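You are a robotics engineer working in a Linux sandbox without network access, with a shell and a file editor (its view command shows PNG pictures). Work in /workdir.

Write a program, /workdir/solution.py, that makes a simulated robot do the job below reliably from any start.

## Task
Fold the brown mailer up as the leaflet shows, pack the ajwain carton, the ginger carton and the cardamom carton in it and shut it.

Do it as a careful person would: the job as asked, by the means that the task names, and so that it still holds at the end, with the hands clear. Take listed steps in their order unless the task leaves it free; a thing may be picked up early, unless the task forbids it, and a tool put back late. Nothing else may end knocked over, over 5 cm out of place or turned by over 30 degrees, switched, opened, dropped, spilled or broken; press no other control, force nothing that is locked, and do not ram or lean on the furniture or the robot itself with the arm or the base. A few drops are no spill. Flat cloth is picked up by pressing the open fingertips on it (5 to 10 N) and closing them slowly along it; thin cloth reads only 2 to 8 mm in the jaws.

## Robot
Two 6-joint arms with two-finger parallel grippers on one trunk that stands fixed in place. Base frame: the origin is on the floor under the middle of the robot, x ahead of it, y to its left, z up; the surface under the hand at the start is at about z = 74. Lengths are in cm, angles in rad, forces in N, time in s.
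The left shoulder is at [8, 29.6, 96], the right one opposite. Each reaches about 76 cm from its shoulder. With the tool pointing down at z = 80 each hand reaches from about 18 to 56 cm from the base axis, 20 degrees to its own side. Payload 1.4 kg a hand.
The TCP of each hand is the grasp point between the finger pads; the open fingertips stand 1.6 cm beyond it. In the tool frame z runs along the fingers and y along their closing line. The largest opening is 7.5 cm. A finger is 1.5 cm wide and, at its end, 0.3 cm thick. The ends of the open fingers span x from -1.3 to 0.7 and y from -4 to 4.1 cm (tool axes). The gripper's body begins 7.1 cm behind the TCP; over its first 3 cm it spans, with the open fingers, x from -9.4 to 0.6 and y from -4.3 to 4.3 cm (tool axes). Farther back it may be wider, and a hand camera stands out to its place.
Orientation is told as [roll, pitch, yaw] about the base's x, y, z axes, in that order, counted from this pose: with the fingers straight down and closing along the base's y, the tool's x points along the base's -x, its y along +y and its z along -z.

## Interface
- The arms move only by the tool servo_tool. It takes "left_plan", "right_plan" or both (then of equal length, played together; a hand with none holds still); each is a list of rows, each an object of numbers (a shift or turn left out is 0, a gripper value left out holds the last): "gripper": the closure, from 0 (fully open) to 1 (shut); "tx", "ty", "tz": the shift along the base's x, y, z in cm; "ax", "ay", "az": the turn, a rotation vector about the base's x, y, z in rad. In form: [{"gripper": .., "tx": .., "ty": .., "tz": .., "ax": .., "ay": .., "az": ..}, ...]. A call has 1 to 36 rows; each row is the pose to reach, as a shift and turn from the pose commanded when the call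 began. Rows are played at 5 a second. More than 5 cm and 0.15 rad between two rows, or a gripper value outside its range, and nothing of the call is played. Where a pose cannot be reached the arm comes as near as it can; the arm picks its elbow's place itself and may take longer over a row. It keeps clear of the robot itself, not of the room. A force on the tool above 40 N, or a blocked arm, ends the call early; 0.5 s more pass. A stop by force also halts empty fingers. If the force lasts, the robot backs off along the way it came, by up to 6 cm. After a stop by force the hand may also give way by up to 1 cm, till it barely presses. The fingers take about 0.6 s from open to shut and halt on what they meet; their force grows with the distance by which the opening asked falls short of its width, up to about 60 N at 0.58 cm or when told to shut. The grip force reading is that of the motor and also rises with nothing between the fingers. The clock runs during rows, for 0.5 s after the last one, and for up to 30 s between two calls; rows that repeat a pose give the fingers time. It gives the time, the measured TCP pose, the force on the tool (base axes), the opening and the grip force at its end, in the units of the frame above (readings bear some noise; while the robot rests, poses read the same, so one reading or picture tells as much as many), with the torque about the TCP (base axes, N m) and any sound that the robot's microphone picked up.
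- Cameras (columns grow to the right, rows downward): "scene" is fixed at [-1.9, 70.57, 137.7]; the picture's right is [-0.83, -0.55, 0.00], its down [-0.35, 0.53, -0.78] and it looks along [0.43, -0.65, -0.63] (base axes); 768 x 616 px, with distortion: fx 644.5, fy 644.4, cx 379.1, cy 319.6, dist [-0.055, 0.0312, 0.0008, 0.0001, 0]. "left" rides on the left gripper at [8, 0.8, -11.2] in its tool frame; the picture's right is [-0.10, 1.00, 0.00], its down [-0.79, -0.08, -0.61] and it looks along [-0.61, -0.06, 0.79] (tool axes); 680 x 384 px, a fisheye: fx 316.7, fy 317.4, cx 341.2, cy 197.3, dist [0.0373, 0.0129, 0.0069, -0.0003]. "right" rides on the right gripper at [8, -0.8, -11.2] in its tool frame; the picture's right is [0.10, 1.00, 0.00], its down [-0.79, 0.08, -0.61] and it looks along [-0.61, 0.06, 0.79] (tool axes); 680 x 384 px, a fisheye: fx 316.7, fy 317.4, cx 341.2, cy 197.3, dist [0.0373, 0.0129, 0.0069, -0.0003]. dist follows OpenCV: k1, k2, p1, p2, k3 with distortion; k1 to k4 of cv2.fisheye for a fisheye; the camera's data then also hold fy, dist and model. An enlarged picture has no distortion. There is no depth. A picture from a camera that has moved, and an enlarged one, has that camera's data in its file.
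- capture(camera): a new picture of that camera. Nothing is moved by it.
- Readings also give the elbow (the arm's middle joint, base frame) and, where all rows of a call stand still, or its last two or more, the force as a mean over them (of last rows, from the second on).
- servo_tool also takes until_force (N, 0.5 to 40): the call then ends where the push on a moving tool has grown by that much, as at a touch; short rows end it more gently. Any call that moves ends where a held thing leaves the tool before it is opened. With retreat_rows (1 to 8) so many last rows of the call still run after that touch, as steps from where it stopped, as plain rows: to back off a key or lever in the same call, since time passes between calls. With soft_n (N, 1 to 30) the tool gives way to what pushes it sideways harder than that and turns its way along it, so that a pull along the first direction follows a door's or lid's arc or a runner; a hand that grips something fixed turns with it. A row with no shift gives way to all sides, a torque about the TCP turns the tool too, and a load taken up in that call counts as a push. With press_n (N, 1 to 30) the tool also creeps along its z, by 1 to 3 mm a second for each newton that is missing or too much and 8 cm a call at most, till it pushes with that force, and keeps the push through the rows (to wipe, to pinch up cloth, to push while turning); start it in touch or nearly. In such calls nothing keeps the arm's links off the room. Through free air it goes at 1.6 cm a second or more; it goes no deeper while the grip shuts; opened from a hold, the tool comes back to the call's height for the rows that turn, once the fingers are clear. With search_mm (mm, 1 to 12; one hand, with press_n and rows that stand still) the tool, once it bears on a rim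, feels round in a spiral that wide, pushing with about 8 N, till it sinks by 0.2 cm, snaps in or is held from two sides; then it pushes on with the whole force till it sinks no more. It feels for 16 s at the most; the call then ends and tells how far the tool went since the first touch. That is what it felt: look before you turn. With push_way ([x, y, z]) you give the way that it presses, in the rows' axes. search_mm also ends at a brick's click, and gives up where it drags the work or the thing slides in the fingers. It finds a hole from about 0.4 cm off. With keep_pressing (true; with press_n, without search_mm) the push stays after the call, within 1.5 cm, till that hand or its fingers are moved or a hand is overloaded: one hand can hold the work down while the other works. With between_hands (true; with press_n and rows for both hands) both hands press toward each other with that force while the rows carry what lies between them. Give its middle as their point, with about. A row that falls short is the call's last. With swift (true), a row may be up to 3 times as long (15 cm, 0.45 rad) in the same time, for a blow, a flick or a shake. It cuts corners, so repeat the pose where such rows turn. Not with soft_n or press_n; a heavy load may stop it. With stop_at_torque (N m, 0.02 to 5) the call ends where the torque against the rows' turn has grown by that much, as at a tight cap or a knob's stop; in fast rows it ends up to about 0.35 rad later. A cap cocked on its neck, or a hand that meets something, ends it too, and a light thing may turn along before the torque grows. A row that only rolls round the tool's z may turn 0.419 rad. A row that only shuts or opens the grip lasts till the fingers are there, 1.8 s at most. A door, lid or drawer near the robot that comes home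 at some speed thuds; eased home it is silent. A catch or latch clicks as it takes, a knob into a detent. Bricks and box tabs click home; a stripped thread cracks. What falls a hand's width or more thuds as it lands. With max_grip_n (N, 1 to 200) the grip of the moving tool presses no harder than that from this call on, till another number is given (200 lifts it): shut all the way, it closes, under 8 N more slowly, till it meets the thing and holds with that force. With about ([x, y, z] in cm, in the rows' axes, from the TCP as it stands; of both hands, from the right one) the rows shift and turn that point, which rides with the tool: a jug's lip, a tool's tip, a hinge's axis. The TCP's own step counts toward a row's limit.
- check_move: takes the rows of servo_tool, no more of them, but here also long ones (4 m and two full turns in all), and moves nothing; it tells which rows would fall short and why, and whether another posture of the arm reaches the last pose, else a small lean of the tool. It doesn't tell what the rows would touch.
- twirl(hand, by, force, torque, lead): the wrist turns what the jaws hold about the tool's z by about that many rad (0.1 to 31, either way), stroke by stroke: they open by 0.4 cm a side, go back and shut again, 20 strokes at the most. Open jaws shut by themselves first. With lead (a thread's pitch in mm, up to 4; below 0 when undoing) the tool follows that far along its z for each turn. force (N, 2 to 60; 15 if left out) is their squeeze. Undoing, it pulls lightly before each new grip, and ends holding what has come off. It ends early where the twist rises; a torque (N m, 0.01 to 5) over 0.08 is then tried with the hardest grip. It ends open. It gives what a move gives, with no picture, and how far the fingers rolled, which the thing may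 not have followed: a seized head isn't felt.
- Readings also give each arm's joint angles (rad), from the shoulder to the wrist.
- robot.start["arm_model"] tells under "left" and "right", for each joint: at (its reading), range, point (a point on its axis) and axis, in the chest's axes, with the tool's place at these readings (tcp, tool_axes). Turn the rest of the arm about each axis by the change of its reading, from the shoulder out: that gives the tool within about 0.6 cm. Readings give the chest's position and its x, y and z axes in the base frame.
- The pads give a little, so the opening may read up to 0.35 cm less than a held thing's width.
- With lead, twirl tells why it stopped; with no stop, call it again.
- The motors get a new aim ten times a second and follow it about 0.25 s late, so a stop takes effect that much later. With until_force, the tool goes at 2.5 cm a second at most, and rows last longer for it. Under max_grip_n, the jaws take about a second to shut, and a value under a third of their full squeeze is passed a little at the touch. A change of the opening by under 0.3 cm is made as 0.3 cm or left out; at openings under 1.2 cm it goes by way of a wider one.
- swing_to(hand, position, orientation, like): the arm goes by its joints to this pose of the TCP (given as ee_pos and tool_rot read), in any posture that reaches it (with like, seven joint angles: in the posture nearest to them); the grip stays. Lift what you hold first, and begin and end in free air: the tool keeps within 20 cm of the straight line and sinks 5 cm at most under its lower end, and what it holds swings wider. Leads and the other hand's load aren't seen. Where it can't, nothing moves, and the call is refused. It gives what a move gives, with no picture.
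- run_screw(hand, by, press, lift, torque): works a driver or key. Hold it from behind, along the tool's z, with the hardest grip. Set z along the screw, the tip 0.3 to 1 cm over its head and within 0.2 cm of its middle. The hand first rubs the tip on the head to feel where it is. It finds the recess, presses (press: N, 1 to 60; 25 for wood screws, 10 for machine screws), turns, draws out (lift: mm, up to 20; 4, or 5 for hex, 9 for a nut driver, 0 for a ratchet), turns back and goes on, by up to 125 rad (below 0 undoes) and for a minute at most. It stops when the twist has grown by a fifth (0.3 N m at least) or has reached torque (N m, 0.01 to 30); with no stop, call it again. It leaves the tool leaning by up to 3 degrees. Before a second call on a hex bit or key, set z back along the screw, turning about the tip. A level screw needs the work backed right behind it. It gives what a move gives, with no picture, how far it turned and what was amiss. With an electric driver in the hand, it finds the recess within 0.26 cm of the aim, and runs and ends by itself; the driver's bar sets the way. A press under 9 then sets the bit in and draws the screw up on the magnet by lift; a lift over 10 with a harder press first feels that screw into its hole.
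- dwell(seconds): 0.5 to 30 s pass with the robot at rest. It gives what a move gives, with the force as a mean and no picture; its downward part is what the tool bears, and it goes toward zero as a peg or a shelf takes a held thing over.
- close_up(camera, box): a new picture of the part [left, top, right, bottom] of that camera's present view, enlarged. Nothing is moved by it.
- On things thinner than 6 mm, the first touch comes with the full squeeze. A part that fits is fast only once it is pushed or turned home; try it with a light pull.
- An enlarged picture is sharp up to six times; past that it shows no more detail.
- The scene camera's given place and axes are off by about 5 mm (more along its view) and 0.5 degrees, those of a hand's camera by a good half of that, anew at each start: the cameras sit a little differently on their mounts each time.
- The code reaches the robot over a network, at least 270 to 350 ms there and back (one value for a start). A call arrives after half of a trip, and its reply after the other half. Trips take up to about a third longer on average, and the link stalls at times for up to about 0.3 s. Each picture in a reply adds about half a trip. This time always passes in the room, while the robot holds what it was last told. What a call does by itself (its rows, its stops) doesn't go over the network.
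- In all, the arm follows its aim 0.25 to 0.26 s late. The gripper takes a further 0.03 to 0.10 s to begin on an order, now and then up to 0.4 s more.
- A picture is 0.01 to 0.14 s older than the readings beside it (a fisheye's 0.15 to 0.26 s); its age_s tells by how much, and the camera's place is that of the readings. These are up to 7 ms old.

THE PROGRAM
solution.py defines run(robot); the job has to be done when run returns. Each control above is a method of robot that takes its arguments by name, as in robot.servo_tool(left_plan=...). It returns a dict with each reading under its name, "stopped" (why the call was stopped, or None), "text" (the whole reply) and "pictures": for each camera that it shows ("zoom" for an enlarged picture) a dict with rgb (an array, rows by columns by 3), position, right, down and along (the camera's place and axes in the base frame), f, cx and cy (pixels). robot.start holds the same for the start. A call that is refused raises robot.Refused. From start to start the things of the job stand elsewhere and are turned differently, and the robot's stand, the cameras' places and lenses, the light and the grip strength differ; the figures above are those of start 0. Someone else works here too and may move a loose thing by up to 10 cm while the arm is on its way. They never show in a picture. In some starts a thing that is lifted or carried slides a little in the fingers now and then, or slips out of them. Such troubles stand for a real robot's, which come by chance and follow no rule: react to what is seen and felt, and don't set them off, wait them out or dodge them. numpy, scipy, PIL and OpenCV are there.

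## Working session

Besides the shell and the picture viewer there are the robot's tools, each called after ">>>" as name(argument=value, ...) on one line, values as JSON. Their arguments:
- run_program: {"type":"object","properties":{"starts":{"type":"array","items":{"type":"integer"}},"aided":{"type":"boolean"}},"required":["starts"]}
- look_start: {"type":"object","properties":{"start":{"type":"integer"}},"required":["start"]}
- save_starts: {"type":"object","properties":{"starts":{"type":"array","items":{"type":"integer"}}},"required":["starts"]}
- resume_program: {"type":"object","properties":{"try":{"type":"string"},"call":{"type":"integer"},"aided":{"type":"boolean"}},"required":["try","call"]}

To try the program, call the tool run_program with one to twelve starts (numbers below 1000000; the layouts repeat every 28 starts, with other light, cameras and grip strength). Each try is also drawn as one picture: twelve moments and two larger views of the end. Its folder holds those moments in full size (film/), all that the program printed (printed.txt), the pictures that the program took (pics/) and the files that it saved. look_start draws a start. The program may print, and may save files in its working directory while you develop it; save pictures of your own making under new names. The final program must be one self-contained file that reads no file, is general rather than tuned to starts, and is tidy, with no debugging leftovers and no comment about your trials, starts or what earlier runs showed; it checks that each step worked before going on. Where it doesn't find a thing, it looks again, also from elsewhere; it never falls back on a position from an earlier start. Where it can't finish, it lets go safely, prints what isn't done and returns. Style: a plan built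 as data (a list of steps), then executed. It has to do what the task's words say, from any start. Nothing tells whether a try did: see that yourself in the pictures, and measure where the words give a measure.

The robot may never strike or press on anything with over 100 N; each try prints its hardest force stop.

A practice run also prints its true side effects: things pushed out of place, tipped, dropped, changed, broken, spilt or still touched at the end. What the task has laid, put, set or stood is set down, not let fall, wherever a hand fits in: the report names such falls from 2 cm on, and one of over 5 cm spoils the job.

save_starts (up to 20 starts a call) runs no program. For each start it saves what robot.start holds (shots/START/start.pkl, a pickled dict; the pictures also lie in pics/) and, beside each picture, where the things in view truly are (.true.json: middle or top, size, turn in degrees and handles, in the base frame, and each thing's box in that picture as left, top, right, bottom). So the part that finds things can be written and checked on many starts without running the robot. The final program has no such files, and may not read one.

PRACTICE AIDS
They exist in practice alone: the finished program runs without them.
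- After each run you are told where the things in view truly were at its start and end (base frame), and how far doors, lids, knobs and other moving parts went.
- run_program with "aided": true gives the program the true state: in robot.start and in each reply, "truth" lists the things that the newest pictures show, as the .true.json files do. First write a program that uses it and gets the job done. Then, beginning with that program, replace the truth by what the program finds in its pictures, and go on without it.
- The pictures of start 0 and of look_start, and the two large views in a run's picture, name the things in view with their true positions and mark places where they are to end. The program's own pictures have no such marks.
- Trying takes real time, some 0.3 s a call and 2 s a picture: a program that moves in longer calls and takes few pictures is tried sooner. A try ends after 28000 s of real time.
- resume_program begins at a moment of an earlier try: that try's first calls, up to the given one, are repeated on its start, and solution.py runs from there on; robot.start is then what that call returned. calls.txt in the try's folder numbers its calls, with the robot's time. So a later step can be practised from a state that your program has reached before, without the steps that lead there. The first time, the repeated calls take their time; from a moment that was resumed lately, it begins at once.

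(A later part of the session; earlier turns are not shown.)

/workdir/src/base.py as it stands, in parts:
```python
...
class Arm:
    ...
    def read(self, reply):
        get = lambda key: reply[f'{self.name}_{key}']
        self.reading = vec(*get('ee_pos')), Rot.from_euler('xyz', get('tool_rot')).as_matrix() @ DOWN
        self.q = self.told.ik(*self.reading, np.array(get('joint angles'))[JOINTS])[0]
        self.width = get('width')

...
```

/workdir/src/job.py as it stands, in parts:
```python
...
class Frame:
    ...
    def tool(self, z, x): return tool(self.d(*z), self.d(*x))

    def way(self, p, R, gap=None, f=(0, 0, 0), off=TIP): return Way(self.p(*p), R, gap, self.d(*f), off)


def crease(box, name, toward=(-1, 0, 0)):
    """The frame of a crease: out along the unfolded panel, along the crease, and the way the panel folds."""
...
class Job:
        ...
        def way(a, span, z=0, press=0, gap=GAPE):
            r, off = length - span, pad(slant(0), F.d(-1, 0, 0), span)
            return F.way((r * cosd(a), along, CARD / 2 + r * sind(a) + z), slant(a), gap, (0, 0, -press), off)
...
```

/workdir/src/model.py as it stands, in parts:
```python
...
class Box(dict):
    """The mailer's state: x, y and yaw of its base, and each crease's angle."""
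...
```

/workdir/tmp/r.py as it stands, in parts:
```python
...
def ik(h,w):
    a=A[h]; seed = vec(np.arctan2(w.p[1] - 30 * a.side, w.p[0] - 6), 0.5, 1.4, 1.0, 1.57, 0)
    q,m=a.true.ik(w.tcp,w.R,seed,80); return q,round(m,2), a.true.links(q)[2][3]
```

```bash
cd /workdir; cat src/model.py src/vision.py
```

```text
# ---- The mailer: panels in the flat blank (u along the box, v toward the lid, cm) ----
TABLE, CARD = 74.0, 0.3
def both(half): return half + [(-u, v) for u, v in half[::-1]]
def blank():
    """name: (parent, a point of the crease, the way from the crease into the panel, outline)"""
    P = {'base': (None, None, None, both([(9.84, -5.65), (9.84, 5.65)])),
         'front': ('base', (0, -5.65), (0, -1), both([(0, -11.9), (.7, -12.2), (1, -12.9), (9.49, -12.9), (9.49, -5.65)])),
         'back': ('base', (0, 5.65), (0, 1), both([(9.49, 5.65), (9.49, 12.96)])),
         'lid': ('back', (0, 12.96), (0, 1), both([(8.72, 12.96), (8.72, 23.91)])),
         'tuck': ('lid', (0, 23.91), (0, 1), both([(8.4, 23.91), (8.4, 28.5), (8.1, 29.5), (7.4, 30.2), (6.4, 30.5)]))}
    ear = [(9.49, 5.95), (14.45, 5.95), (14.8, 6.3), (14.8, 11.15), (12.3, 12.55), (9.49, 12.75)]
    for s, side in ((-1, 'left'), (1, 'right')):
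        for name, parent, at, outline in (
                ('front ear', 'front', 9.49, [(u, -v) for u, v in ear]),
                ('back ear', 'back', 9.49, ear),
                ('outer', 'base', 9.84, [(9.84, -5.75), (17.14, -5.75), (17.14, 5.75), (9.84, 5.75)]),
                ('top', side + ' outer', 17.14, [(17.14, -5.3), (17.82, -5.3), (17.82, 5.3), (17.14, 5.3)]),
                ('inner', side + ' top', 17.82, [(17.82, -5.3), (24.85, -5.1), (24.85, 5.1), (17.82, 5.3)]),
                ('wing', 'lid', 8.72, [(8.72, 13.15), (10.5, 13.5), (12.2, 14.4), (13.8, 15.85), (15.2, 17.85), (15.2, 20.9), (8.72, 23.2)])):
            P[side + ' ' + name] = (parent, (s * at, 0), (s, 0), [(s * u, v) for u, v in outline])
    return P
PANELS = blank()

def fold(angles):
    """Each panel's turn and shift from the flat blank, for crease angles in degrees."""
    T = {}
    for name, (parent, at, way, _) in PANELS.items():
        if parent is None:
            T[name] = np.eye(3), np.zeros(3)
            continue
        Q, c = turn(vec(way[1], -way[0], 0) * np.radians(angles.get(name, 0))), vec(*at, CARD / 2)
        R, t = T[parent]
        T[name] = R @ Q, t + R @ (c - Q @ c)
    return T

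def inside(poly, pts):
    poly = np.asarray(poly); a, b = poly[:, None], np.roll(poly, -1, 0)[:, None]
    x, y = pts[:, 0], pts[:, 1]
    cut = (a[..., 1] > y) != (b[..., 1] > y)
    at = a[..., 0] + (y - a[..., 1]) * (b[..., 0] - a[..., 0]) / (b[..., 1] - a[..., 1] + 1e-12)
    return (cut & (x < at)).sum(0) % 2 == 1

def rim(poly, gap):
    """Points along an outline, and the outward normals there."""
    poly = np.asarray(poly, float); nxt = np.roll(poly, -1, 0)
    way = np.sign(np.sum(poly[:, 0] * nxt[:, 1] - poly[:, 1] * nxt[:, 0]))
    P, N = [], []
    for a, b in zip(poly, nxt):
        if norm(b - a) < 1e-6: continue
        n, d = max(1, round(norm(b - a) / gap)), unit(b - a)
        P += [a + (b - a) * (i + .5) / n for i in range(n)]; N += [(way * d[1], -way * d[0])] * n
    return np.array(P), np.array(N)


NAMES = list(PANELS)


class RIM:
    """Points along the outlines of all panels."""
    parts = [rim(outline, 0.7) for *_, outline in PANELS.values()]
    panel = np.concatenate([[i] * len(p) for i, (p, _) in enumerate(parts)])
    point, normal = (np.pad(np.vstack(a), ((0, 0), (0, 1))) for a in zip(*parts))


class Box(dict):
    """The mailer's state: x, y and yaw of its base, and each crease's angle."""
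    def __init__(self, x=0, y=0, yaw=0):
        super().__init__(dict.fromkeys(NAMES[1:], 0.0), x=x, y=y, yaw=yaw)

    def changed(self, by):
        box = copy.copy(self)
        for k, d in by.items(): box[k] += d
        return box

    @property
    def origin(self): return vec(self['x'], self['y'], TABLE)

    def panels(self):
        R = spin(self['yaw'])
        turns, shifts = map(np.array, zip(*fold(self).values()))
        return R @ turns, shifts @ R.T + self.origin

    def point(self, name, u, v, w=CARD / 2):
        R, t = (a[NAMES.index(name)] for a in self.panels())
        return R @ vec(u, v, w) + t

    def depth(self, eye, P, but=None):
        """How far each ray from the eye through P goes till it meets a panel."""
        rays = (P - eye) / norm(P - eye, axis=1)[:, None]
        out = np.full(len(P), np.inf)
        for i, (R, t) in enumerate(zip(*self.panels())):
            e, d = (eye - t) @ R, rays @ R
            far = (CARD / 2 - e[2]) / (d[:, 2] + 1e-12)
            hit = (far > 0) & inside(PANELS[NAMES[i]][3], e[:2] + d[:, :2] * far[:, None])
            out = np.where(hit & (but != i), np.minimum(out, far), out)
        return out


# ---- Seeing ----
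class View:
    """A picture with its camera's pose: `at` is its place, the rows of `axes` are right, down and along."""
    def __init__(self, picture, arm=None):
        self.lens = {k: picture.get(k) for k in ('f', 'fy', 'cx', 'cy', 'dist', 'model')}
        self.rgb = np.asarray(picture['rgb'])
        self.at, self.axes = vec(*picture['position']), np.array([picture[k] for k in ('right', 'down', 'along')], float)
        if arm:
            p, R = arm.reading
            self.hand, self.q, self.seat = arm.name, arm.q, ((self.at - p) @ R, self.axes @ R)
            self.at, self.axes = self.placed(arm.pose(), arm.mount)

    def placed(self, pose, mount):
        p, R = pose
        return p + R @ (self.seat[0] + mount[:3]), self.seat[1] @ (R @ turn(mount[3:])).T

    def moved(self, x):
        v = copy.copy(self)
        v.at, v.axes = self.at + x[:3], self.axes @ turn(x[3:]).T
        return v

    def pixel(self, P):
        x, y, z = np.moveaxis((P - self.at) @ self.axes.T, -1, 0)
        c = self.lens
        if c['model'] == 'fisheye':
            r = np.hypot(x, y) + 1e-9
            t = np.arctan2(r, z)
            g = t * np.polyval([*c['dist'][3::-1], 1], t * t) / r
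        else:
            z = np.maximum(z, 0.8 * np.hypot(x, y) + 1e-9)
            g = np.polyval([c['dist'][1], c['dist'][0], 1], (x * x + y * y) / z ** 2) / z
        return np.stack([x * g * c['f'] + c['cx'], y * g * (c['fy'] or c['f']) + c['cy']], -1)

    def colour(self, pixels):
        xy = np.atleast_3d(pixels).astype('f4') if pixels.ndim == 3 else pixels[None].astype('f4')
        out = cv2.remap(self.rgb, xy[..., 0], xy[..., 1], cv2.INTER_LINEAR).astype('f4')
        return out.reshape(pixels.shape[:-1] + (3,))


def chroma(rgb):
    """Red over blue, and green over the two, in logarithms."""
    r, g, b = np.moveaxis(np.log(rgb + 4.0), -1, 0)
    return r - b, g - (r + b) / 2


def is_card(rgb):
    warm, green = chroma(rgb)
    return (warm > 0.27) & (warm < 1.0) & (green > -0.02) & (green < 0.2)


def is_table(rgb):
    warm, green = chroma(rgb)
    return (warm < -0.12) & (warm > -0.75) & (np.abs(green) < 0.12)


CELL = 0.5
GRID = np.stack(np.meshgrid(np.arange(0, 105, CELL), np.arange(-72, 72, CELL), [TABLE], indexing='ij'), -1)[:, :, 0]


def spot_blank(views):
    """The best match of the flat blank's shape with the table as seen from above: a Box, and its score."""
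    seen = 0
    for v in views:
        rgb = v.colour(v.pixel(GRID))
        seen = seen + (is_card(rgb) * 1.0 - is_table(rgb)).astype('f4')
    seen, best, half = np.clip(seen, -1, 1), (-np.inf, None), 72
    for yaw in range(0, 360, 4):
        shape = np.zeros((2 * half + 1,) * 2, 'u1')
        for *_, outline in PANELS.values():
            cv2.fillPoly(shape, [np.rint((np.array(outline) @ spin(yaw)[:2, :2].T)[:, ::-1] / CELL + half).astype('i4')], 1)
        kernel = 2.0 * shape - cv2.dilate(shape, np.ones((15, 15)))
        score = cv2.filter2D(seen, -1, kernel.astype('f4'), borderType=cv2.BORDER_CONSTANT)[:140] / np.abs(kernel).sum()
        i = np.unravel_index(score.argmax(), score.shape)
        if score[i] > best[0]: best = score[i], Box(*GRID[i][:2], wrap(yaw))
    return best[::-1]


class Outline:
    """The edges of the mailer that a view shows: points on its panels, and their normals in the picture."""
    def __init__(self, view, box):
        T = box.panels()
        R, t = T[0][RIM.panel], T[1][RIM.panel]
        to_world = lambda local: np.einsum('nij,nj->ni', R, local) + t
        eye = np.einsum('nji,nj->ni', R, view.at - t) - RIM.point
        local = RIM.point + np.outer(((eye * RIM.normal).sum(1) > 0) != (eye[:, 2] > 0), UP * CARD)
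        P = to_world(local)
        at = view.pixel(P)
        along = view.pixel(to_world(local + np.cross(UP, RIM.normal) * 0.1)) - at
        normal = along[:, ::-1] * (1, -1) / (norm(along, axis=1)[:, None] + 1e-9)
        middle = RIM.point + UP * CARD / 2 - RIM.normal * 0.15
        sign = np.sign(((at - view.pixel(to_world(middle))) * normal).sum(1))[:, None]
        out = np.cross(P - view.at, np.einsum('nij,nj->ni', R, np.cross(UP, RIM.normal)))
        out *= (np.sign((out * (P - to_world(middle))).sum(1)) / (norm(out, axis=1) + 1e-9))[:, None]
        gap = box.depth(view.at, P + out * 0.5) - norm(P - view.at, axis=1)
        shown = box.depth(view.at, P, RIM.panel) > norm(P - view.at, axis=1) - 0.1
        keep = shown & (gap > 2.0) & (at > 4).all(1) & (at < vec(*view.rgb.shape[1::-1]) - 5).all(1)
        self.view, self.panel, self.local = view, RIM.panel[keep], local[keep]
        self.at, self.normal, self.free = at[keep], (normal * sign)[keep], np.isinf(gap[keep])

    def search(self, reach):
        """Looks along each normal for the step from card to table."""
        if not len(self.at):
            self.found, self.target = np.zeros(0, bool), self.at
            return
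        t = np.arange(-reach - 3, reach + 3.01, 0.5)
        rgb = self.view.colour(self.at[:, None] + self.normal[:, None] * t[:, None])
        warm, t = rgb[..., 0] - rgb[..., 2], t[6:-6]
        step = np.maximum(warm[:, 5:-7] - warm[:, 7:-5], 0) * is_card(rgb[:, :-12]) * is_table(rgb[:, 12:])
        liked = step * np.exp(-(t / reach) ** 2) * self.free[:, None]
        step = step * (np.abs(t - t[liked.argmax(1), None]) <= 1.5) + 1e-9
        self.found = liked.max(1) > 2
        self.target = self.at + self.normal * ((step @ t) / step.sum(1))[:, None]

    def misses(self, T, shift):
        i = self.found
        P = np.einsum('nij,nj->ni', T[0][self.panel[i]], self.local[i]) + T[1][self.panel[i]]
        return ((self.view_0.moved(shift).pixel(P) - self.target[i]) * self.normal[i]).sum(1)


def fit(views, box, loose, play=(0.15, 0.005), reaches=(12, 8, 5, 3)):
    """Fits the box's values named in loose, {name: how far it may be off}, to the edges in the views.
    Each camera may give by play (cm, rad). Returns the box, the cameras' shifts, the edges and the solution."""
    names, n = list(loose), len(loose)
    scale = np.r_[list(loose.values()), np.tile(np.repeat(play, 3), len(views))]
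    x = np.zeros(len(scale))
    split = lambda x: (box.changed(dict(zip(names, x[:n] * scale[:n]))), (x * scale)[n:].reshape(-1, 6))
    for reach in reaches:
        now, shifts = split(x)
        edges = [Outline(v.moved(s), now) for v, s in zip(views, shifts)]
        for e, v in zip(edges, views):
            e.view_0 = v
            e.search(reach)

        def misses(x):
            now, shifts = split(x)
            T = now.panels()
            m = np.concatenate([e.misses(T, s) for e, s in zip(edges, shifts)])
            soft = 0.3 + reach / 6
            return np.r_[np.sign(m) * np.sqrt(np.log1p((m / soft) ** 2)), x]
        solution = least_squares(misses, x, max_nfev=8, diff_step=None)
        x = solution.x
    return *split(x), edges, solution
```

```bash
cd /workdir; cat src/job.py src/plan.py src/dev.py mk.py; cat last.sh; cat tmp/mz.py tmp/r.py
```

```text
# ---- The job ----
class Frame:
    """Axes to work in; they may be a mirror image, so that one motion serves both sides."""
    def __init__(self, origin, *axes):
        self.origin, self.A = origin, np.column_stack(axes)

    def p(self, *a): return self.origin + self.A @ vec(*a)
    def d(self, *a): return self.A @ vec(*a)
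    def of(self, p): return (p - self.origin) @ self.A
    def tool(self, z, x): return tool(self.d(*z), self.d(*x))

    def way(self, p, R, gap=None, f=(0, 0, 0), off=TIP): return Way(self.p(*p), R, gap, self.d(*f), off)


def crease(box, name, toward=(-1, 0, 0)):
    """The frame of a crease: out along the unfolded panel, along the crease, and the way the panel folds."""
    parent, at, way, _ = PANELS[name]
    R = box.panels()[0][NAMES.index(parent)]
    out = R @ vec(*way, 0)
    along = np.cross(R[:, 2], out)
    return Frame(box.point(parent, *at), out, along * np.sign(along @ toward), R[:, 2])


def stance(hand, inward=0, forward=0, yaw=0):
    """Fingers down, then pointing inward and forward by these angles; yaw swings the camera to the hand's own side."""
    s = SIDE[hand]
    return tool((tand(forward), -s * tand(inward), -1), (-cosd(yaw), s * sind(yaw), 0))


def pad(R, side, gap, x=0.0):
    """The end of the pad that lies toward side, in the tool frame."""
    return TIP + (x, np.sign(R[:, 1] @ side) * gap / 2, 0)


# Tool poses for the survey: ahead of and beside the blank, height, and the stance.
SURVEY = [(-4, 24, 22, 0, 0, 0), (-4, 14, 20, 10, 0, 70), (4, 20, 13, 0, -10, 100), (0, 0, 12, 25, -8, 85),
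          (6, 16, 10, 35, 0, 25), (-7, 14, 9, 50, 20, 10), (-6, 3, 14, 0, 15, 0), (-2, 8, 16, 15, 20, -30)]


class Job:
    def __init__(self, robot):
        self.bot = Bot(robot)
        self.arm = self.bot.arm
        self.box = None

    # -- moving about --
    def go(self, hand, *ways, **options): self.bot.move({hand: list(ways)}, **options)

    def rest(self, hand): return Way((34, 36 * SIDE[hand], TABLE + 22), stance(hand, yaw=30), GAPE)

    def park(self, *hands): self.bot.move({h: [self.rest(h)] for h in hands})

    def settle(self, hand, way, within=0.15, rounds=3):
        """Brings the tool to the waypoint, making up for what the readings say it falls short."""
        arm, extra = self.arm[hand], np.zeros(3)
        for _ in range(rounds):
            miss = way.p - arm.tip()
            if norm(miss) < within: break
            extra += 0.8 * miss
            self.go(hand, way.but(extra), hold=1)

    # -- finding the blank, and each arm's true kinematics --
    def survey(self):
        start = self.bot.robot.start['pictures']
        first = [View(start['scene'])] + [View(start[h], self.arm[h]) for h in HANDS]
        box, score = spot_blank(first)
        if score < 0.5: raise Trouble('the blank is not in view')
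        box = fit(first[:1], box, dict(x=3, y=3, yaw=6), reaches=(24, 12, 6, 3))[0]
        middle, views = box.point('base', 0, 4), []
        for hand in HANDS:
            s, arm = SIDE[hand], self.arm[hand]
            self.park(*HANDS)
            for ahead, beside, height, *angles in SURVEY:
                p = np.clip(middle[0] + ahead, 32, 48), s * np.clip(s * middle[1] + beside, -2, 32), TABLE + height
                way = Way(p, stance(hand, *angles), GAPE)
                if arm.reaches(way):
                    self.go(hand, way, hold=1)
                    views.append(self.bot.photo(hand))
        self.park(*HANDS)
        self.box = self.calibrate(views, box)
        self.views = views

    def calibrate(self, views, box):
        seen = []
        for v in views:
            _, (shift,), (edges,), solution = fit([v], box, {}, play=(2.0, 0.08), reaches=(40, 30, 20, 12, 8, 4, 3))
            scale = np.repeat((2.0, 0.08), 3)
            spread = np.linalg.inv(solution.jac.T @ solution.jac) * np.outer(scale, scale) + np.diag(np.repeat((0.08, 0.003), 3) ** 2)
            share = edges.found.sum() / max(1, len(edges.found))
            log('view', v.hand, edges.found.sum(), round(share, 2), np.round(shift[:3], 1), np.round(np.degrees(shift[3:]), 1))
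            if edges.found.sum() > 60: seen.append((v, v.moved(shift), np.linalg.cholesky(np.linalg.inv(spread)).T))
        prior = np.r_[.02, .02, .02, .06, .03, .04, 1.2, .5, .3, .006, .015, .005, .3, .3, .3, .005, .005, .005]
        scale = np.r_[1.0, 1.0, 0.8, prior, prior]

        def misses(y):
            x = y * scale
            Q, out = spin(x[2]), []
            part = dict(zip(HANDS, x[3:].reshape(2, -1)))
            chain = {h: self.arm[h].told.adjusted(part[h]) for h in HANDS}
            for v, fitted, weight in seen:
                at, axes = v.placed(chain[v.hand].fk(v.q), part[v.hand][12:])
                at = Q.T @ (at - box.origin - (*x[:2], 0)) + box.origin
                m = weight @ np.r_[at - fitted.at, rotvec((axes @ Q).T @ fitted.axes)]
                out.append(m / (1 + (m @ m) / 30) ** 0.25)
            return np.r_[np.concatenate(out), y]
        solution = least_squares(misses, np.zeros(len(scale)), max_nfev=30)
        x = solution.x * scale
        log('calib', np.round(norm(solution.fun[:-len(scale)].reshape(-1, 6), axis=1), 1))
        for h, part in zip(HANDS, x[3:].reshape(2, -1)):
            arm = self.arm[h]
            arm.true, arm.mount = arm.told.adjusted(part), part[12:]
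            p, R = arm.true.fk(arm.goal)
            arm.aim = Way(p + R @ TIP, R, arm.aim.gap)
            log(h, np.round(np.degrees(part[:6]), 1), np.round(part[6:9], 1), np.round(part[12:15], 2))
        return box.changed(dict(x=x[0], y=x[1], yaw=x[2]))

    # -- sliding the blank --
    def drag(self, goal, spots, posture):
        """Two fingertips press on the card at their spots, and take the box to the goal."""
        by = {k: goal[k] - self.box[k] for k in ('x', 'y', 'yaw')}
        stages = [self.box.changed({k: d * t for k, d in by.items()}) for t in np.linspace(0, 1, 9)]
        paths = {}
        for h, spot in spots.items():
            P = np.array([b.point('base', *spot, CARD + 0.1) for b in stages])
            heading = np.gradient(P, axis=0)
            pull = 5.5 * heading / (norm(heading, axis=1)[:, None] + 0.02) - 10 * UP
            paths[h] = [Way(p, posture(h, p, b), 0, f) for p, b, f in zip(P, stages, pull)]
        self.bot.move({h: [p[0].but(UP * z, f=(0, 0, 0)) for z in (10, 2)] for h, p in paths.items()})
        self.bot.move({h: [p[0].but(f=(0, 0, 0)), p[0].but(f=-10 * UP)] + p for h, p in paths.items()}, step=1.5, hold=2)
        trace(self, 'slid')
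        self.bot.move({h: [p[-1].but(UP * z, f=(0, 0, -f), p=self.arm[h].tip()) for z, f in ((0, 6), (0.5, 0), (10, 0))]
                       for h, p in paths.items()})
        self.box = goal

    def place(self, x, y, yaw):
        """Slides the flat blank to this pose, with a hand on either side of its middle."""
        for _ in range(5):
            by = np.clip(1.1 * wrap(yaw - self.box['yaw']), -68, 68)
            if norm(self.box.origin[:2] - (x, y)) < 1.5 and abs(by) < 6: return
            goal = self.box.changed(dict(yaw=by))
            goal = goal.changed(dict(zip('xy', vec(x, y, 0) + spin(yaw) @ vec(0, 3, 0) - goal.point('base', 0, 3))))
            spots = {h: (0, 3) + (spin(-self.box['yaw'] - by / 2) @ vec(0, 12 * SIDE[h], 0))[:2] for h in HANDS}
            self.drag(goal, spots, lambda h, p, b: stance(h, 12, np.interp(p[0], (44, 60), (0, 26)), 55))
            self.look()
        raise Trouble('the blank does not slide to its place')

    def lay_across(self):
        side = 1 if cosd(self.box['yaw']) < 0 else -1
        self.place(41, 7 * side, -90 - 70 * side)

    def hands(self):
        """The hand on the front wall's side, and the hand on the lid's."""
        return HANDS if cosd(self.box['yaw']) < 0 else HANDS[::-1]

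    def turn_to_face(self):
        """Turns the box till its front wall faces the robot."""
        far, near = self.hands()
        s = SIDE[far]
        goal = self.box.changed(dict(x=40 - self.box['x'], y=-self.box['y'], yaw=1.06 * wrap(-90 - self.box['yaw'])))
        self.go(far, Way(self.box.point('base', -20 * s, -14, 12), stance(far, 0, 15, 90), 0))
        self.drag(goal, {far: (-18 * s, -3), near: (8 * s, 0)},
                  lambda h, p, b: stance(far, 0, np.interp(p[0], (44, 60), (0, 26)), 90) if h == far
                  else tool(-UP + 0.2 * s * spin(b['yaw'])[:, 0] * -1, s * spin(b['yaw'])[:, 0]))
        self.look()

    # -- folding --
    def hold(self, hand, p, R, via=()):
        """Shut fingers press the base down at p."""
        way = Way(p + UP * 0.25, R, 0)
        self.go(hand, *via, way.but(UP * 10), way.but(UP * 2))
        self.go(hand, way, way.but(f=-22 * UP), step=1.0)

    def unhold(self, hand, height=10):
        free = self.arm[hand].aim.but(f=(0, 0, 0))
        self.go(hand, free, free.but(UP * 1.5), free.but(UP * height))

    def prise(self, hand, F, length, along, angle=36):
        """Starts a flat flap: one finger presses at its crease, the other squeezes its edge, and the hand rolls it up."""
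        arm = self.arm[hand]
        slant = lambda a: F.tool((sind(a - 2.3), 0, -cosd(a - 2.3)), (0, 1, 0))

        def way(a, span, z=0, press=0, gap=GAPE):
            r, off = length - span, pad(slant(0), F.d(-1, 0, 0), span)
            return F.way((r * cosd(a), along, CARD / 2 + r * sind(a) + z), slant(a), gap, (0, 0, -press), off)
        span = GAPE - 1.3
        self.go(hand, way(0, span, 10), way(0, span, 1.5), hold=1)
        self.go(hand, way(0, span), way(0, span, 0, 20), step=1.0)
        self.go(hand, way(0, span, 0, 20, 5), hold=5, max_grip_n=14)
        trace(self, f'pinched {arm.width}')
        span = arm.width
        self.go(hand, *[way(a, span, 0, 20, 5) for a in np.linspace(0, angle, 9)], hold=10)
        trace(self, 'prised')
        self.go(hand, *[way(a, span, 0, 20, 5) for a in (angle - 10, angle - 18)])
        self.go(hand, way(angle - 18, span, 0, 20), hold=2, max_grip_n=200)
        self.go(hand, way(angle - 18, span), way(angle - 18, span, 1.5).but(F.d(0.8, 0, 0)), way(0, span, 10))

    def arc(self, F, along, knots, R, gap=0):
        """Waypoints for a fingertip behind a panel. Each knot: the panel's angle, the radius, the push on its face,
        and the push toward its crease."""
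        ways = []
        for one, two in zip(knots, knots[1:]):
            for a, r, face, inward in np.linspace(one, two, 2 + int(abs(two[0] - one[0]) / 8))[bool(ways):]:
                Q = turn(vec(0, -np.radians(a), 0))
                ways.append(F.way(Q @ vec(r, along, -0.3), R(a), gap, Q @ vec(-inward, 0, face)))
        return ways

    def slip_under(self, hand, F, length, along, R):
        """Shut fingers slide along the table, under the raised edge of a flap."""
        way = lambda r, z, f=(0, 0, 0): F.way((length + r, along, z), R, 0, f)
        self.go(hand, way(3, 9), way(1.6, 1.2))
        self.go(hand, way(1.3, 0.15, (0, 0, -2)), way(-1, 0.15, (-3, 0, -1)), step=0.7)
        trace(self, 'under')

    def sweep(self, hand, ways, parts=1, **options):
        for part in np.array_split(np.array(ways), parts):
            self.go(hand, *part, step=1.5, **options)
            if parts > 1: trace(self)

    def wait(self, seconds): self.bot.reply = self.bot.robot.dwell(seconds=seconds)

    def start_front(self):
        hand, holder = self.hands()
        F = crease(self.box, 'front')
        self.hold(holder, F.p(-10.5, 3, 0), F.tool((tand(48), 0, -1), (0, 1, 0)))
        self.prise(hand, F, 7.25, 4)
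        self.unhold(holder)

    def start_tuck(self):
        holder, hand = self.hands()
        F = crease(self.box, 'tuck')
        self.go(hand, F.way((0, 3, 10), F.tool((0, 0, -1), (0, 1, 0)), GAPE))
        B = crease(self.box, 'back')
        self.hold(holder, B.p(-6.5, -2, 0), B.tool((tand(54), 0, -1), (0, 1, 0)))
        self.prise(hand, F, 6.59, 2)

    def raise_back(self):
        holder, hand = self.hands()
        F = crease(self.box, 'back')
        R = F.tool((-1, -0.25, -0.7), (0, 1, 0))
        self.slip_under(hand, F, 24.85, 2, R)
        self.sweep(hand, self.arc(F, 2, [(1.5, 23.7, 0, 2), (8, 23.2, 0.7, 1.5), (38, 22, 1.2, 1), (75, 11, 2, 1.5), (134, 9, 2.4, 0)], lambda a: R), 6)
        self.wait(15)
        trace(self, 'held')
        self.sweep(hand, self.arc(F, 2, [(134, 9, 2.4, 0), (100, 9, 0.5, 0), (62, 10, 0, 0)], lambda a: R))
        self.go(hand, F.way((14, 4, 9), R))
        self.unhold(holder, 4)

    def raise_front(self):
        hand, holder = self.hands()
        F = crease(self.box, 'front')
        R, upright = F.tool((-1, -0.15, -0.7), (0, 1, 0)), F.tool((0.05, 0, -1), (0, 1, 0))
        self.go(hand, F.way((10, 3, 8), R))
        self.hold(holder, F.p(-7.7, -3, 0), upright, [F.way(p, upright) for p in ((-25, 17, 20), (-6, 17, 20), (-6.5, 4, 13))])
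        trace(self, 'holds')
        self.slip_under(hand, F, 7.25, 3, R)
        self.sweep(hand, self.arc(F, 3, [(6, 6.2, 1, 3), (25, 6.1, 4.5, 3), (50, 6, 3.5, 0), (133, 6, 3.5, 0)], lambda a: R), 4)
        self.wait(15)
        trace(self, 'held')
        self.sweep(hand, self.arc(F, 3, [(133, 6, 3.5, 0), (100, 6, 0.5, 0), (55, 6, 0, 0)], lambda a: R))
        self.go(hand, F.way((9, 3, 9), R))
        self.unhold(holder)
        self.look()


PLAN = [('survey',), ('lay_across',), ('start_front',), ('start_tuck',), ('raise_back',), ('raise_front',), ('turn_to_face',)]


import builtins, pickle, base64, zlib, traceback, time
np.set_printoptions(precision=2, suppress=True, linewidth=200)
SHORT={'front wall':('F','front'),'back wall':('B','back'),'lid':('Lid','lid'),'tuck flap':('Tk','tuck')}
for _s in HANDS:
    for _n,_k,_m in (('front ear','fe','front ear'),('back ear','be','back ear'),('outer wall','o','outer'),('wall top','t','top'),('inner wall','i','inner'),('lid wing','w','wing')): SHORT[f'{_s} {_n}']=(_s[0]+_k,f'{_s} {_m}')
def log(*a):
    with open('log.txt', 'a') as f: builtins.print(*a, file=f)
class Proxy:
    def __init__(s, r, st): s.r, s.st, s.start, s.Refused = r, st, r.start, r.Refused; s.see(r.start)
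    def see(s, rep):
        for t in rep.get('truth', []): s.st['T'][t['name']] = t
        if 'time' in rep: s.st['t'] = rep['time']
        for k in rep:
            if 'sound' in k or 'hear' in k or 'micro' in k: log('   SOUND', k, rep[k])
    def __getattr__(s, n):
        def call(**k):
            s.st['n'] += 1; rep = getattr(s.r, n)(**k); s.see(rep); return rep
        return call
ST = dict(n=0, T={}, ang={}, fix=None, t=0, pos=None)
def true_box(job):
    T = ST['T']; m = T.get('brown mailer')
    if not m: return None
    b = Box(*m['centre'][:2], m['yaw'])
    for n, (_, k) in SHORT.items(): b[k] = T.get('brown mailer ' + n, {}).get('now', 0)
    if ST['fix'] is None: ST['fix'] = (b.origin, job.box.origin, job.box['yaw'] - b['yaw'])
    o0, o1, dy = ST['fix']; b['x'], b['y'], _ = o1 + spin(dy) @ (b.origin - o0); b['yaw'] += dy
    return b
def trace(job, tag=''):
    o = f'  {tag}'; f = lambda a, n=1: ','.join(f'{x:.{n}f}' for x in a).replace('-0.0', '0')
    b = true_box(job) if job.box else None
    if b:
        R = spin(job.box['yaw']); d = (b.origin - job.box.origin) @ R; dy = wrap(b['yaw'] - job.box['yaw']); m = ST['T']['brown mailer']
        pos = f" M{f(d[:2])} y{dy:.0f}" + (f" tilt{m['tilt']}" if m['tilt'] else '')
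        if pos != ST['pos']: o += pos; ST['pos'] = pos
        for s, k in SHORT.values():
            if abs(b[k] - ST['ang'].get(s, 0)) > .9: o += f' {s}={b[k]:.0f}'; ST['ang'][s] = b[k]
    if job.box:
        R = spin(job.box['yaw'])
        for h, a in job.arm.items():
            key = tuple(np.round(a.tip() * 2))
            if key == ST.get(h): continue
            ST[h] = key; o += f" |{h[0]} {f((a.tip()-job.box.origin)@R)} e{f((a.tip()-a.aim.p)@R)} P{f(a.push()@R,0)}"
            if abs(a.width - a.aim.gap) > .15: o += f' w{a.width}'
    log(o)
def cheat(job, *a, **k):
    job.box = true_box(job); log('  look', {k: round(float(job.box[k]), 1) for k in ('x', 'y', 'yaw')})
if not hasattr(Job, 'look'): Job.look = cheat
def snap(job, P=None, rad=18):
    v = View(ST['scene']); P = job.box.origin + UP * 7 if P is None else P; u = v.pixel(P); s = rad * v.lens['f'] / norm(P - v.at)
    job.bot.robot.close_up(camera='scene', box=[int(x) for x in (max(0, u[0] - s), max(0, u[1] - s * .8), min(768, u[0] + s), min(616, u[1] + s * .8))])
def run(robot):
    first = 0
    if STATE:
        job, st, first = pickle.loads(zlib.decompress(base64.b64decode(STATE)))
        ST.update(st); j = Job.__new__(Job); j.__dict__ = job['job']; job_bot = Bot.__new__(Bot); job_bot.reply = job['reply']
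        job_bot.arm = j.arm = {h: revive(a) for h, a in job['arm'].items()}; job_bot.robot = Proxy(robot, ST); j.bot = job_bot
        j.__dict__.update({k: revive(v) for k, v in j.__dict__.items() if k not in ('bot', 'arm')}); job = j
    else:
        ST['scene'] = dict(robot.start['pictures']['scene'], rgb=np.zeros((2, 2, 3), 'u1')); job = Job(Proxy(robot, ST))
    for i, (name, *args) in enumerate(PLAN + [('',)]):
        if i < first: continue
        state = dict(job={k: freeze(v) for k, v in job.__dict__.items() if k not in ('bot', 'arm', 'views')}, reply={k: v for k, v in job.bot.reply.items() if k != 'pictures'}, arm={h: freeze(a) for h, a in job.arm.items()})
        pickle.dump((state, ST, i), open(f'ck{i}.pkl', 'wb'))
        if i >= STOP or not name: break
        log(f"[{i}] {name} {args or ''} call {ST['n']} t={ST['t']:.0f}")
        try: getattr(job, name)(*args)
        except Exception as e:
            log('FAIL', repr(e) if isinstance(e, Trouble) else traceback.format_exc()[-900:]); trace(job, 'fail'); snap(job); return
        trace(job, 'end')
    snap(job)
def freeze(o):
    if type(o).__name__ == 'Box': return ('@', 'Box', dict(o))
    if type(o).__name__ in ('Arm', 'Chain', 'Way', 'Frame'): return ('@', type(o).__name__, {k: freeze(v) for k, v in o.__dict__.items()})
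    if type(o) is dict: return {k: freeze(v) for k, v in o.items()}
    return o
def revive(o):
    if type(o) is tuple and len(o) == 3 and type(o[0]) is str and o[0] == '@':
        c = globals()[o[1]]
        if c is Box: b = Box(); b.update(o[2]); return b
        x = c.__new__(c); x.__dict__ = {k: revive(v) for k, v in o[2].items()}; return x
    if type(o) is dict: return {k: revive(v) for k, v in o.items()}
    return o
#!/usr/bin/env python3
"""mk.py [stop] | mk.py run step [stop] : builds the development solution.py"""
import sys,glob,base64,zlib,pickle,py_compile,os
os.chdir('/workdir'); a=sys.argv[1:]; state=None; stop=999
if len(a)>=2:
    d=sorted(glob.glob('runs/*'))[-1] if a[0]=='-' else glob.glob(f'runs/*{a[0]}*')[-1] if '_' in a[0] else glob.glob(f'runs/{int(a[0]):03d}_*')[0]
    raw=open(f'{d}/ck{a[1]}.pkl','rb').read(); state=base64.b64encode(zlib.compress(raw)).decode()
    print('resume',os.path.basename(d),'call',pickle.loads(raw)[1]['n']); a=a[2:]
if a: stop=int(a[0])
src=''.join(open(f'src/{f}.py').read() for f in('base','model','vision','job','plan','exp','dev'))
open('solution.py','w').write(src+f'STATE={state!r}\nSTOP={stop}\n'); py_compile.compile('solution.py',doraise=True)
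#!/bin/bash
# prints of the last N runs
cd /workdir; for d in $(ls -d runs/* | sort -V | tail -${1:-1}); do echo "== $d"; cat $d/log.txt $d/printed.txt 2>/dev/null | tail -${2:-200}| cut -c1-${3:-260}; cp $d/film.png tmp/film.png; done; date
import cv2,glob,numpy as np,sys,os
# montage: run pattern cols width [indices]
runs=sorted(glob.glob('runs/*'),key=lambda s:int(s.split('/')[1].split('_')[0]))
d=runs[int(sys.argv[1])] if sys.argv[1][0]=='-' else glob.glob(f'runs/{sys.argv[1]}_*')[0]
f=sorted(sum([glob.glob(f'{d}/pics/*{p}*.png') for p in sys.argv[2].split(',')],[]),key=lambda s:int(os.path.basename(s).split('_')[0])); n=int(sys.argv[3]); w=int(sys.argv[4])
if len(sys.argv)>5: f=eval('f['+sys.argv[5]+']') if ':' in sys.argv[5] else [f[int(i)] for i in sys.argv[5].split(',')]
ims=[]; h=max(int(w*cv2.imread(x).shape[0]/cv2.imread(x).shape[1]) for x in f)
for x in f:
    im=cv2.imread(x); im=cv2.resize(im,(w,int(w*im.shape[0]/im.shape[1])),interpolation=cv2.INTER_AREA); im=(255*(im/255.)**0.75).astype('u1')
    im=np.vstack([im,np.zeros((h-im.shape[0],w,3),'u1')]); cv2.putText(im,os.path.basename(x)[:-4],(3,15),0,0.5,(0,255,255),1); ims.append(im)
while len(ims)%n: ims.append(ims[0]*0)
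cv2.imwrite('tmp/a.jpg',np.vstack([np.hstack(ims[i:i+n]) for i in range(0,len(ims),n)]))
import pickle
for f in('base','model','vision','job'): exec(open(f'src/{f}.py').read())
np.set_printoptions(precision=2,suppress=True,linewidth=170)
st=pickle.load(open('shots/23/start.pkl','rb')); A={h:Arm(h,st) for h in HANDS}
def ik(h,w):
    a=A[h]; seed = vec(np.arctan2(w.p[1] - 30 * a.side, w.p[0] - 6), 0.5, 1.4, 1.0, 1.57, 0)
    q,m=a.true.ik(w.tcp,w.R,seed,80); return q,round(m,2), a.true.links(q)[2][3]
```

View /workdir/start0/pics/000_scene.png

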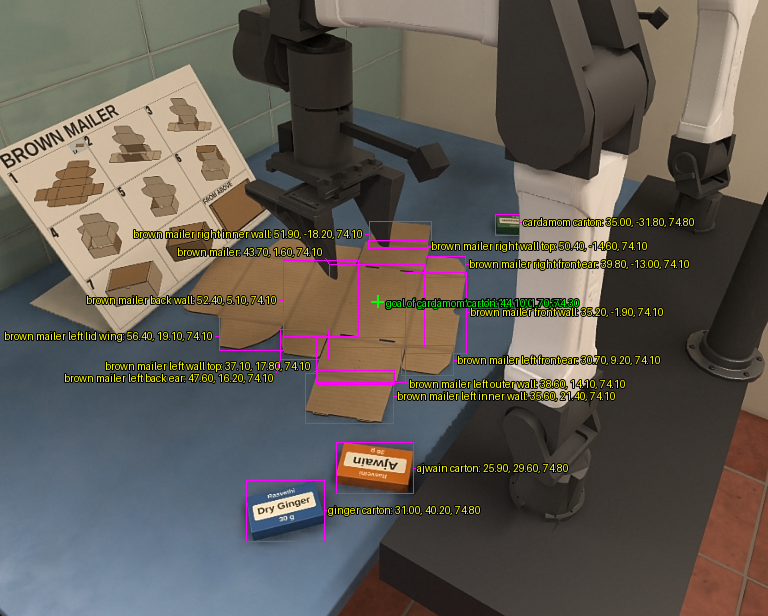

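```bash
cd /workdir; ./last.sh 1 60; ls runs | tail -20; ls shots | head -40 | tr '\n' ' '; python3 -c "
import json
t=json.load(open('shots/23/pics/000_scene.true.json'))
print(type(t))
for x in (t if isinstance(t,list) else t.get('things',t)): print(x)
" | cut -c1-300 | head -30
```

```text
== runs/040_start23
[1] lay_across  call 31 t=48
  slid M0.1,-2.3 y57 |l -13.0,-5.6,0.4 e0.1,0.2,0.0 P1,-6,-9 |r 7.9,5.4,0.6 e-0.9,1.4,0.2 P-2,3,-9
  look {'x': 41.0, 'y': -6.6, 'yaw': -23.7}
  end M0.0,0.0 y0 |l -9.8,9.4,10.1 e0.0,0.2,-0.3 P-0,-0,0 |r 10.7,-2.4,10.2 e0.0,-0.1,-0.4 P-0,0,1
[2] start_front  call 34 t=59
  pinched 6.77 |l -3.0,4.9,0.5 e0.0,0.0,0.1 P-0,-0,-23 |r -4.0,-6.4,0.3 e0,0.3,0 P0,-1,-20 w6.77
  prised F=36 |r -4.4,-6.1,0.8 e-0.4,-0.1,0.2 P0,-0,-21 w6.73
  end F=12 |l -3.1,4.8,10.2 e-0.1,-0.1,-0.2 P-1,0,-1 |r -4.0,-6.1,10.3 e0.0,0,0 P-0,0,-0
[3] start_tuck  call 44 t=86
  pinched 6.9 |l -2.0,24.3,0.2 e0,0.0,-0.1 P0,0,-20 w6.9 |r 1.8,-0.9,0.4 e-0.2,0,0.0 P-0,-0,-23
  prised Tk=36 |l -2.0,23.9,0.3 e0.0,0.2,0.1 P0,-0,-20 w6.34
  end Tk=15 |l -1.8,23.7,10.2 e0.2,0.1,-0.1 P-0,-0,-0 |r 1.7,-0.9,0.5 e-0.3,0,0.1 P-0,-0,-23
[4] raise_back  call 54 t=110
FAIL Trouble('the left hand cannot reach [52. 23. 84.]')
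  fail
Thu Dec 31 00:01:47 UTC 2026
022_start19
023_start10
023_start19
024_start23
025_start23
026_start23
027_start23
028_start23
029_start23
030_start23
031_start23
032_start23
033_start23
034_start23
035_start23
036_start23
037_start23
038_start23
039_start23
040_start23
0 1 10 11 12 13 14 15 16 17 18 19 2 20 21 22 23 24 25 26 27 3 4 5 6 7 8 9 <class 'dict'>
{'name': 'brown mailer', 'centre': [43.7, -6.1, 74.1], 'size': [19.6, 11.3, 0.3], 'yaw': -81.0, 'tilt': 0, 'foot_top_z': [74.0, 74.3], 'box': [304, 284, 408, 386]}
{'name': 'ajwain carton', 'centre': [53.4, 18.2, 74.8], 'size': [8.5, 5.0, 1.7], 'yaw': 136.0, 'tilt': 0, 'foot_top_z': [74.0, 75.7], 'box': [352, 212, 402, 248]}
{'name': 'brown mailer inside', 'top': [44.1, -6.0, 74.3], 'size': [15.2, 8.6], 'yaw': -81.0}
{'name': 'ginger carton', 'centre': [44.7, 37.7, 74.8], 'size': [8.0, 4.8, 1.7], 'yaw': 56.0, 'tilt': 0, 'foot_top_z': [74.0, 75.7], 'box': [312, 163, 336, 182]}
{'name': 'cardamom carton', 'centre': [42.5, -41.9, 74.8], 'size': [7.5, 4.5, 1.6], 'yaw': -119.0, 'tilt': 0, 'foot_top_z': [74.0, 75.6], 'box': [375, 498, 422, 564]}
{'name': 'brown mailer left front ear', 'centre': [32.7, 4.3, 74.1], 'handles': [[32.8, 6.3, 74.1]], 'moves': 'turns', 'axis': [0.99, 0.16, 0.0], 'pivot': [32.9, 1.8, 74.1], 'now': -0.0, 'shut_open': [90.0, 0.0], 'box': [264, 284, 304, 313]}
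{'name': 'brown mailer left inner wall', 'centre': [40.3, 15.1, 74.1], 'handles': [[39.8, 17.9, 74.1]], 'moves': 'turns', 'axis': [0.99, 0.16, 0.0], 'pivot': [40.9, 11.5, 74.1], 'now': 0.0, 'shut_open': [90.0, 0.0], 'box': [297, 249, 347, 271]}
{'name': 'brown mailer left wall top', 'centre': [40.9, 11.2, 74.1], 'moves': 'turns', 'axis': [0.99, 0.16, 0.0], 'pivot': [41.0, 10.8, 74.1], 'now': 0.0, 'shut_open': [90.0, 0.0], 'box': [293, 257, 348, 274]}
{'name': 'brown mailer left outer wall', 'centre': [41.6, 7.3, 74.1], 'moves': 'turns', 'axis': [0.99, 0.16, 0.0], 'pivot': [42.1, 3.6, 74.1], 'now': -0.0, 'shut_open': [90.0, 0.0], 'box': [292, 259, 364, 301]}
{'name': 'brown mailer front wall', 'centre': [34.6, -7.6, 74.1], 'moves': 'turns', 'axis': [-0.16, 0.99, 0.0], 'pivot': [38.2, -7.0, 74.1], 'now': 0.0, 'shut_open': [90.0, 0.0], 'box': [266, 302, 342, 399]}
{'name': 'brown mailer right front ear', 'centre': [36.6, -19.4, 74.1], 'handles': [[37.3, -21.2, 74.1]], 'moves': 'turns', 'axis': [-0.99, -0.16, 0.0], 'pivot': [36.0, -16.9, 74.1], 'now': -0.0, 'shut_open': [90.0, 0.0], 'box': [299, 384, 351, 422]}
{'name': 'brown mailer right outer wall', 'centre': [45.9, -19.4, 74.1], 'moves': 'turns', 'axis': [-0.99, -0.16, 0.0], 'pivot': [45.3, -15.8, 74.1], 'now': -0.0, 'shut_open': [90.0, 0.0], 'box': [343, 363, 428, 423]}
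{'name': 'brown mailer left back ear', 'centre': [50.8, 7.3, 74.1], 'handles': [[50.1, 9.1, 74.1]], 'moves': 'turns', 'axis': [0.99, 0.16, 0.0], 'pivot': [51.5, 4.8, 74.1], 'now': 0.0, 'shut_open': [90.0, 0.0], 'box': [357, 260, 400, 284]}
{'name': 'brown mailer right wall top', 'centre': [46.6, -23.3, 74.1], 'moves': 'turns', 'axis': [-0.99, -0.16, 0.0], 'pivot': [46.5, -23.0, 74.1], 'now': 0.0, 'shut_open': [90.0, 0.0], 'box': [361, 399, 427, 424]}
{'name': 'brown mailer right inner wall', 'centre': [47.2, -27.2, 74.1], 'handles': [[47.6, -30.0, 74.1]], 'moves': 'turns', 'axis': [-0.99, -0.16, 0.0], 'pivot': [46.6, -23.6, 74.1], 'now': 0.0, 'shut_open': [90.0, 0.0], 'box': [363, 402, 446, 464]}
{'name': 'brown mailer back wall', 'centre': [52.9, -4.6, 74.1], 'moves': 'turns', 'axis': [0.16, -0.99, 0.0], 'pivot': [49.3, -5.2, 74.1], 'now': -0.0, 'shut_open': [90.0, 0.0], 'box': [364, 274, 447, 363]}
```

```bash
cd /workdir; cat > tmp/t2.py <<'E'
exec(open('tmp/r.py').read())
for b in (Box(41,-6.6,-23.7),Box(41,-7,-14),Box(39,-7,-20)):
  F=crease(b,'back')
  for sk in (0.25,0.45,0.65):
    R=F.tool((-1,-sk,-0.75),(0,1,0))
    o=[]
    for p in ((27.85,3,9),(26.4,3,1.2),(18,3,14),(3,3,11),(-6,3,7)):
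        q,m,w=ik('left',F.way(p,R,0)); o.append(f'{m} {q[[2,3,4,5]]}')
    print(b['yaw'],sk,*o)
E
python3 tmp/t2.py; python3 -c "
import pickle,numpy as np
st=pickle.load(open('shots/23/start.pkl','rb')); print(np.round(st['arm_model']['left']['range'],2))"
```

```text
-23.7 0.25 4.77 [ 0.1   1.54  0.7  -0.65] 5.87 [ 0.44  1.52  0.69 -0.63] 0.0 [ 0.88  1.44  0.65 -0.42] 0.01 [1.5  0.66 0.64 0.11] 0.0 [1.64 0.25 0.71 0.41]
-23.7 0.45 0.01 [ 0.59  1.52  0.62 -0.57] 0.0 [ 0.81  1.22  0.62 -0.53] 0.0 [ 1.26  1.06  0.6  -0.26] 0.01 [1.77 0.3  0.67 0.29] 0.0 [ 1.87 -0.09  0.78  0.57]
-23.7 0.65 0.0 [ 1.06  1.11  0.56 -0.44] 0.0 [ 1.19  0.84  0.56 -0.39] 0.01 [ 1.54  0.71  0.57 -0.09] 0.0 [ 1.98 -0.02  0.72  0.44] 0.0 [ 2.04 -0.36  0.87  0.68]
-14 0.25 0.0 [ 1.17  1.28  0.67 -0.53] 0.0 [ 1.26  1.03  0.66 -0.49] 0.01 [ 1.51  0.98  0.63 -0.19] 0.0 [1.82 0.28 0.7  0.39] 0.0 [ 1.83 -0.04  0.81  0.66]
-14 0.45 0.0 [ 1.45  0.96  0.61 -0.4 ] 0.0 [ 1.54  0.69  0.6  -0.34] 0.0 [ 1.76  0.64  0.61 -0.01] 0.0 [ 2.04 -0.03  0.78  0.55] 0.0 [ 2.01 -0.32  0.92  0.78]
-14 0.65 0.0 [ 1.69  0.65  0.56 -0.24] 0.0 [ 1.77  0.35  0.57 -0.18] 0.0 [1.98 0.32 0.62 0.16] 0.01 [ 2.21 -0.3   0.86  0.67] 0.0 [ 2.15 -0.55  1.05  0.86]
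-20 0.25 0.0 [ 0.85  1.51  0.69 -0.63] 0.0 [ 0.98  1.25  0.68 -0.59] 0.0 [ 1.32  1.17  0.64 -0.33] 0.0 [1.75 0.44 0.67 0.25] 0.0 [1.82 0.05 0.76 0.55]
-20 0.45 0.0 [ 1.21  1.17  0.62 -0.51] 0.0 [ 1.31  0.91  0.61 -0.47] 0.01 [ 1.6   0.83  0.6  -0.16] 0.0 [1.98 0.1  0.72 0.42] 0.0 [ 2.01 -0.25  0.86  0.69]
-20 0.65 0.0 [ 1.47  0.86  0.56 -0.37] 0.0 [ 1.56  0.58  0.56 -0.32] 0.01 [1.83 0.51 0.59 0.01] 0.0 [ 2.16 -0.19  0.79  0.56] 0.0 [ 2.16 -0.5   0.96  0.78]
[[-2.58  3.02]
 [-1.54  2.06]
 [ 0.    0.  ]
 [ 0.03  3.05]
 [-1.54  1.54]
 [ 0.03  3.11]
 [-2.06  2.06]]
```

```bash
cd /workdir; sed -i 's/R = F.tool((-1, -0.25, -0.7), (0, 1, 0))/R = F.tool((-1, -0.5, -0.78), (0, 1, 0))/' src/job.py; ./mk.py 40 4 6
```

```text
resume 040_start23 call 54
```

>>> resume_program(try="040_start23", call=54, aided=true)

```text
start 23: the program ran to its end; ended at 152 s after 14 calls; force stops 0; side effects: none; picture: runs/041_start23/film.png
truly, at the start (base frame, cm): brown mailer middle [43.7, -6.1, 74.1], turned -81.0 degrees; ajwain carton middle [53.4, 18.2, 74.8], turned 136.0 degrees; brown mailer inside top [44.1, -6.0, 74.3], turned -81.0 degrees; ginger carton middle [44.7, 37.7, 74.8], turned 56.0 degrees; cardamom carton middle [42.5, -41.9, 74.8], turned -119.0 degrees; brown mailer left front ear middle [32.7, 4.3, 74.1], turned to -0.0 degrees (shut 90.0, open 0.0); brown mailer left inner wall middle [40.3, 15.1, 74.1], turned to 0.0 degrees (shut 90.0, open 0.0); brown mailer left wall top middle [40.9, 11.2, 74.1], turned to 0.0 degrees (shut 90.0, open 0.0); brown mailer left outer wall middle [41.6, 7.3, 74.1], turned to -0.0 degrees (shut 90.0, open 0.0); brown mailer front wall middle [34.6, -7.6, 74.1], turned to 0.0 degrees (shut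 90.0, open 0.0); brown mailer right front ear middle [36.6, -19.4, 74.1], turned to -0.0 degrees (shut 90.0, open 0.0); brown mailer right outer wall middle [45.9, -19.4, 74.1], turned to -0.0 degrees (shut 90.0, open 0.0); brown mailer left back ear middle [50.8, 7.3, 74.1], turned to 0.0 degrees (shut 90.0, open 0.0); brown mailer right wall top middle [46.6, -23.3, 74.1], turned to 0.0 degrees (shut 90.0, open 0.0); brown mailer right inner wall middle [47.2, -27.2, 74.1], turned to 0.0 degrees (shut 90.0, open 0.0); brown mailer back wall middle [52.9, -4.6, 74.1], turned to -0.0 degrees (shut 90.0, open 0.0)
truly, at the end (base frame, cm): brown mailer middle [41.4, -6.6, 74.1], turned -24.0 degrees; ajwain carton middle [44.7, 26.3, 74.8], turned 60.0 degrees; brown mailer inside top [41.6, -6.2, 74.3], turned -24.0 degrees; ginger carton middle [44.7, 37.7, 74.8], turned 56.0 degrees; cardamom carton middle [42.5, -41.9, 74.8], turned -119.0 degrees; brown mailer lid middle [46.3, 4.2, 82.2], turned to 75.9 degrees (shut 90.0, open 0.0); brown mailer left lid wing middle [35.9, 8.9, 82.1], turned to 0.1 degrees (shut 90.0, open 0.0); brown mailer front wall middle [37.7, -15.0, 74.9], turned to 11.6 degrees (shut 90.0, open 0.0); brown mailer tuck flap middle [45.9, 3.5, 90.9], turned to -1.8 degrees (shut 90.0, open 0.0); brown mailer left front ear middle [26.7, -10.0, 74.9], turned to 0.0 degrees (shut 90.0, open 0.0); brown mailer back wall middle [45.1, 1.7, 75.4], turned to 20.5 degrees (shut 90.0, open 0.0); brown mailer left back ear middle [34.1, 6.5, 75.4], turned to 0.0 degrees (shut 90.0, open 0.0); brown mailer right lid wing middle [56.7, -0.4, 82.1], turned to 0.1 degrees (shut 90.0, open 0.0); brown mailer right front ear middle [48.7, -19.8,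 74.9], turned to 0.0 degrees (shut 90.0, open 0.0); brown mailer left outer wall middle [29.1, -1.1, 74.2], turned to 0.0 degrees (shut 90.0, open 0.0); brown mailer right back ear middle [56.0, -3.4, 75.4], turned to 0.1 degrees (shut 90.0, open 0.0)
truly, parts that move: brown mailer left front ear turns from 90 (shut) to 0 (open) degrees: -0 at the start, -0 to -0 on the way, 0 at the end; brown mailer left inner wall turns from 90 (shut) to 0 (open) degrees: 0 at the start, 0 to 0 on the way, 0 at the end; brown mailer left wall top turns from 90 (shut) to 0 (open) degrees: 0 at the start, 0 to 0 on the way, -0 at the end; brown mailer left outer wall turns from 90 (shut) to 0 (open) degrees: -0 at the start, -0 to -0 on the way, 0 at the end; brown mailer front wall turns from 90 (shut) to 0 (open) degrees: 0 at the start, 0 to 35.6 on the way, 11.6 at the end; brown mailer right front ear turns from 90 (shut) to 0 (open) degrees: -0 at the start, -0 to -0 on the way, 0 at the end; brown mailer right outer wall turns from 90 (shut) to 0 (open) degrees: -0 at the start, -0 to -0 on the way, -0 at the end; brown mailer left back ear turns from 90 (shut) to 0 (open) degrees: 0 at the start, 0 to 0 on the way, 0 at the end
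```

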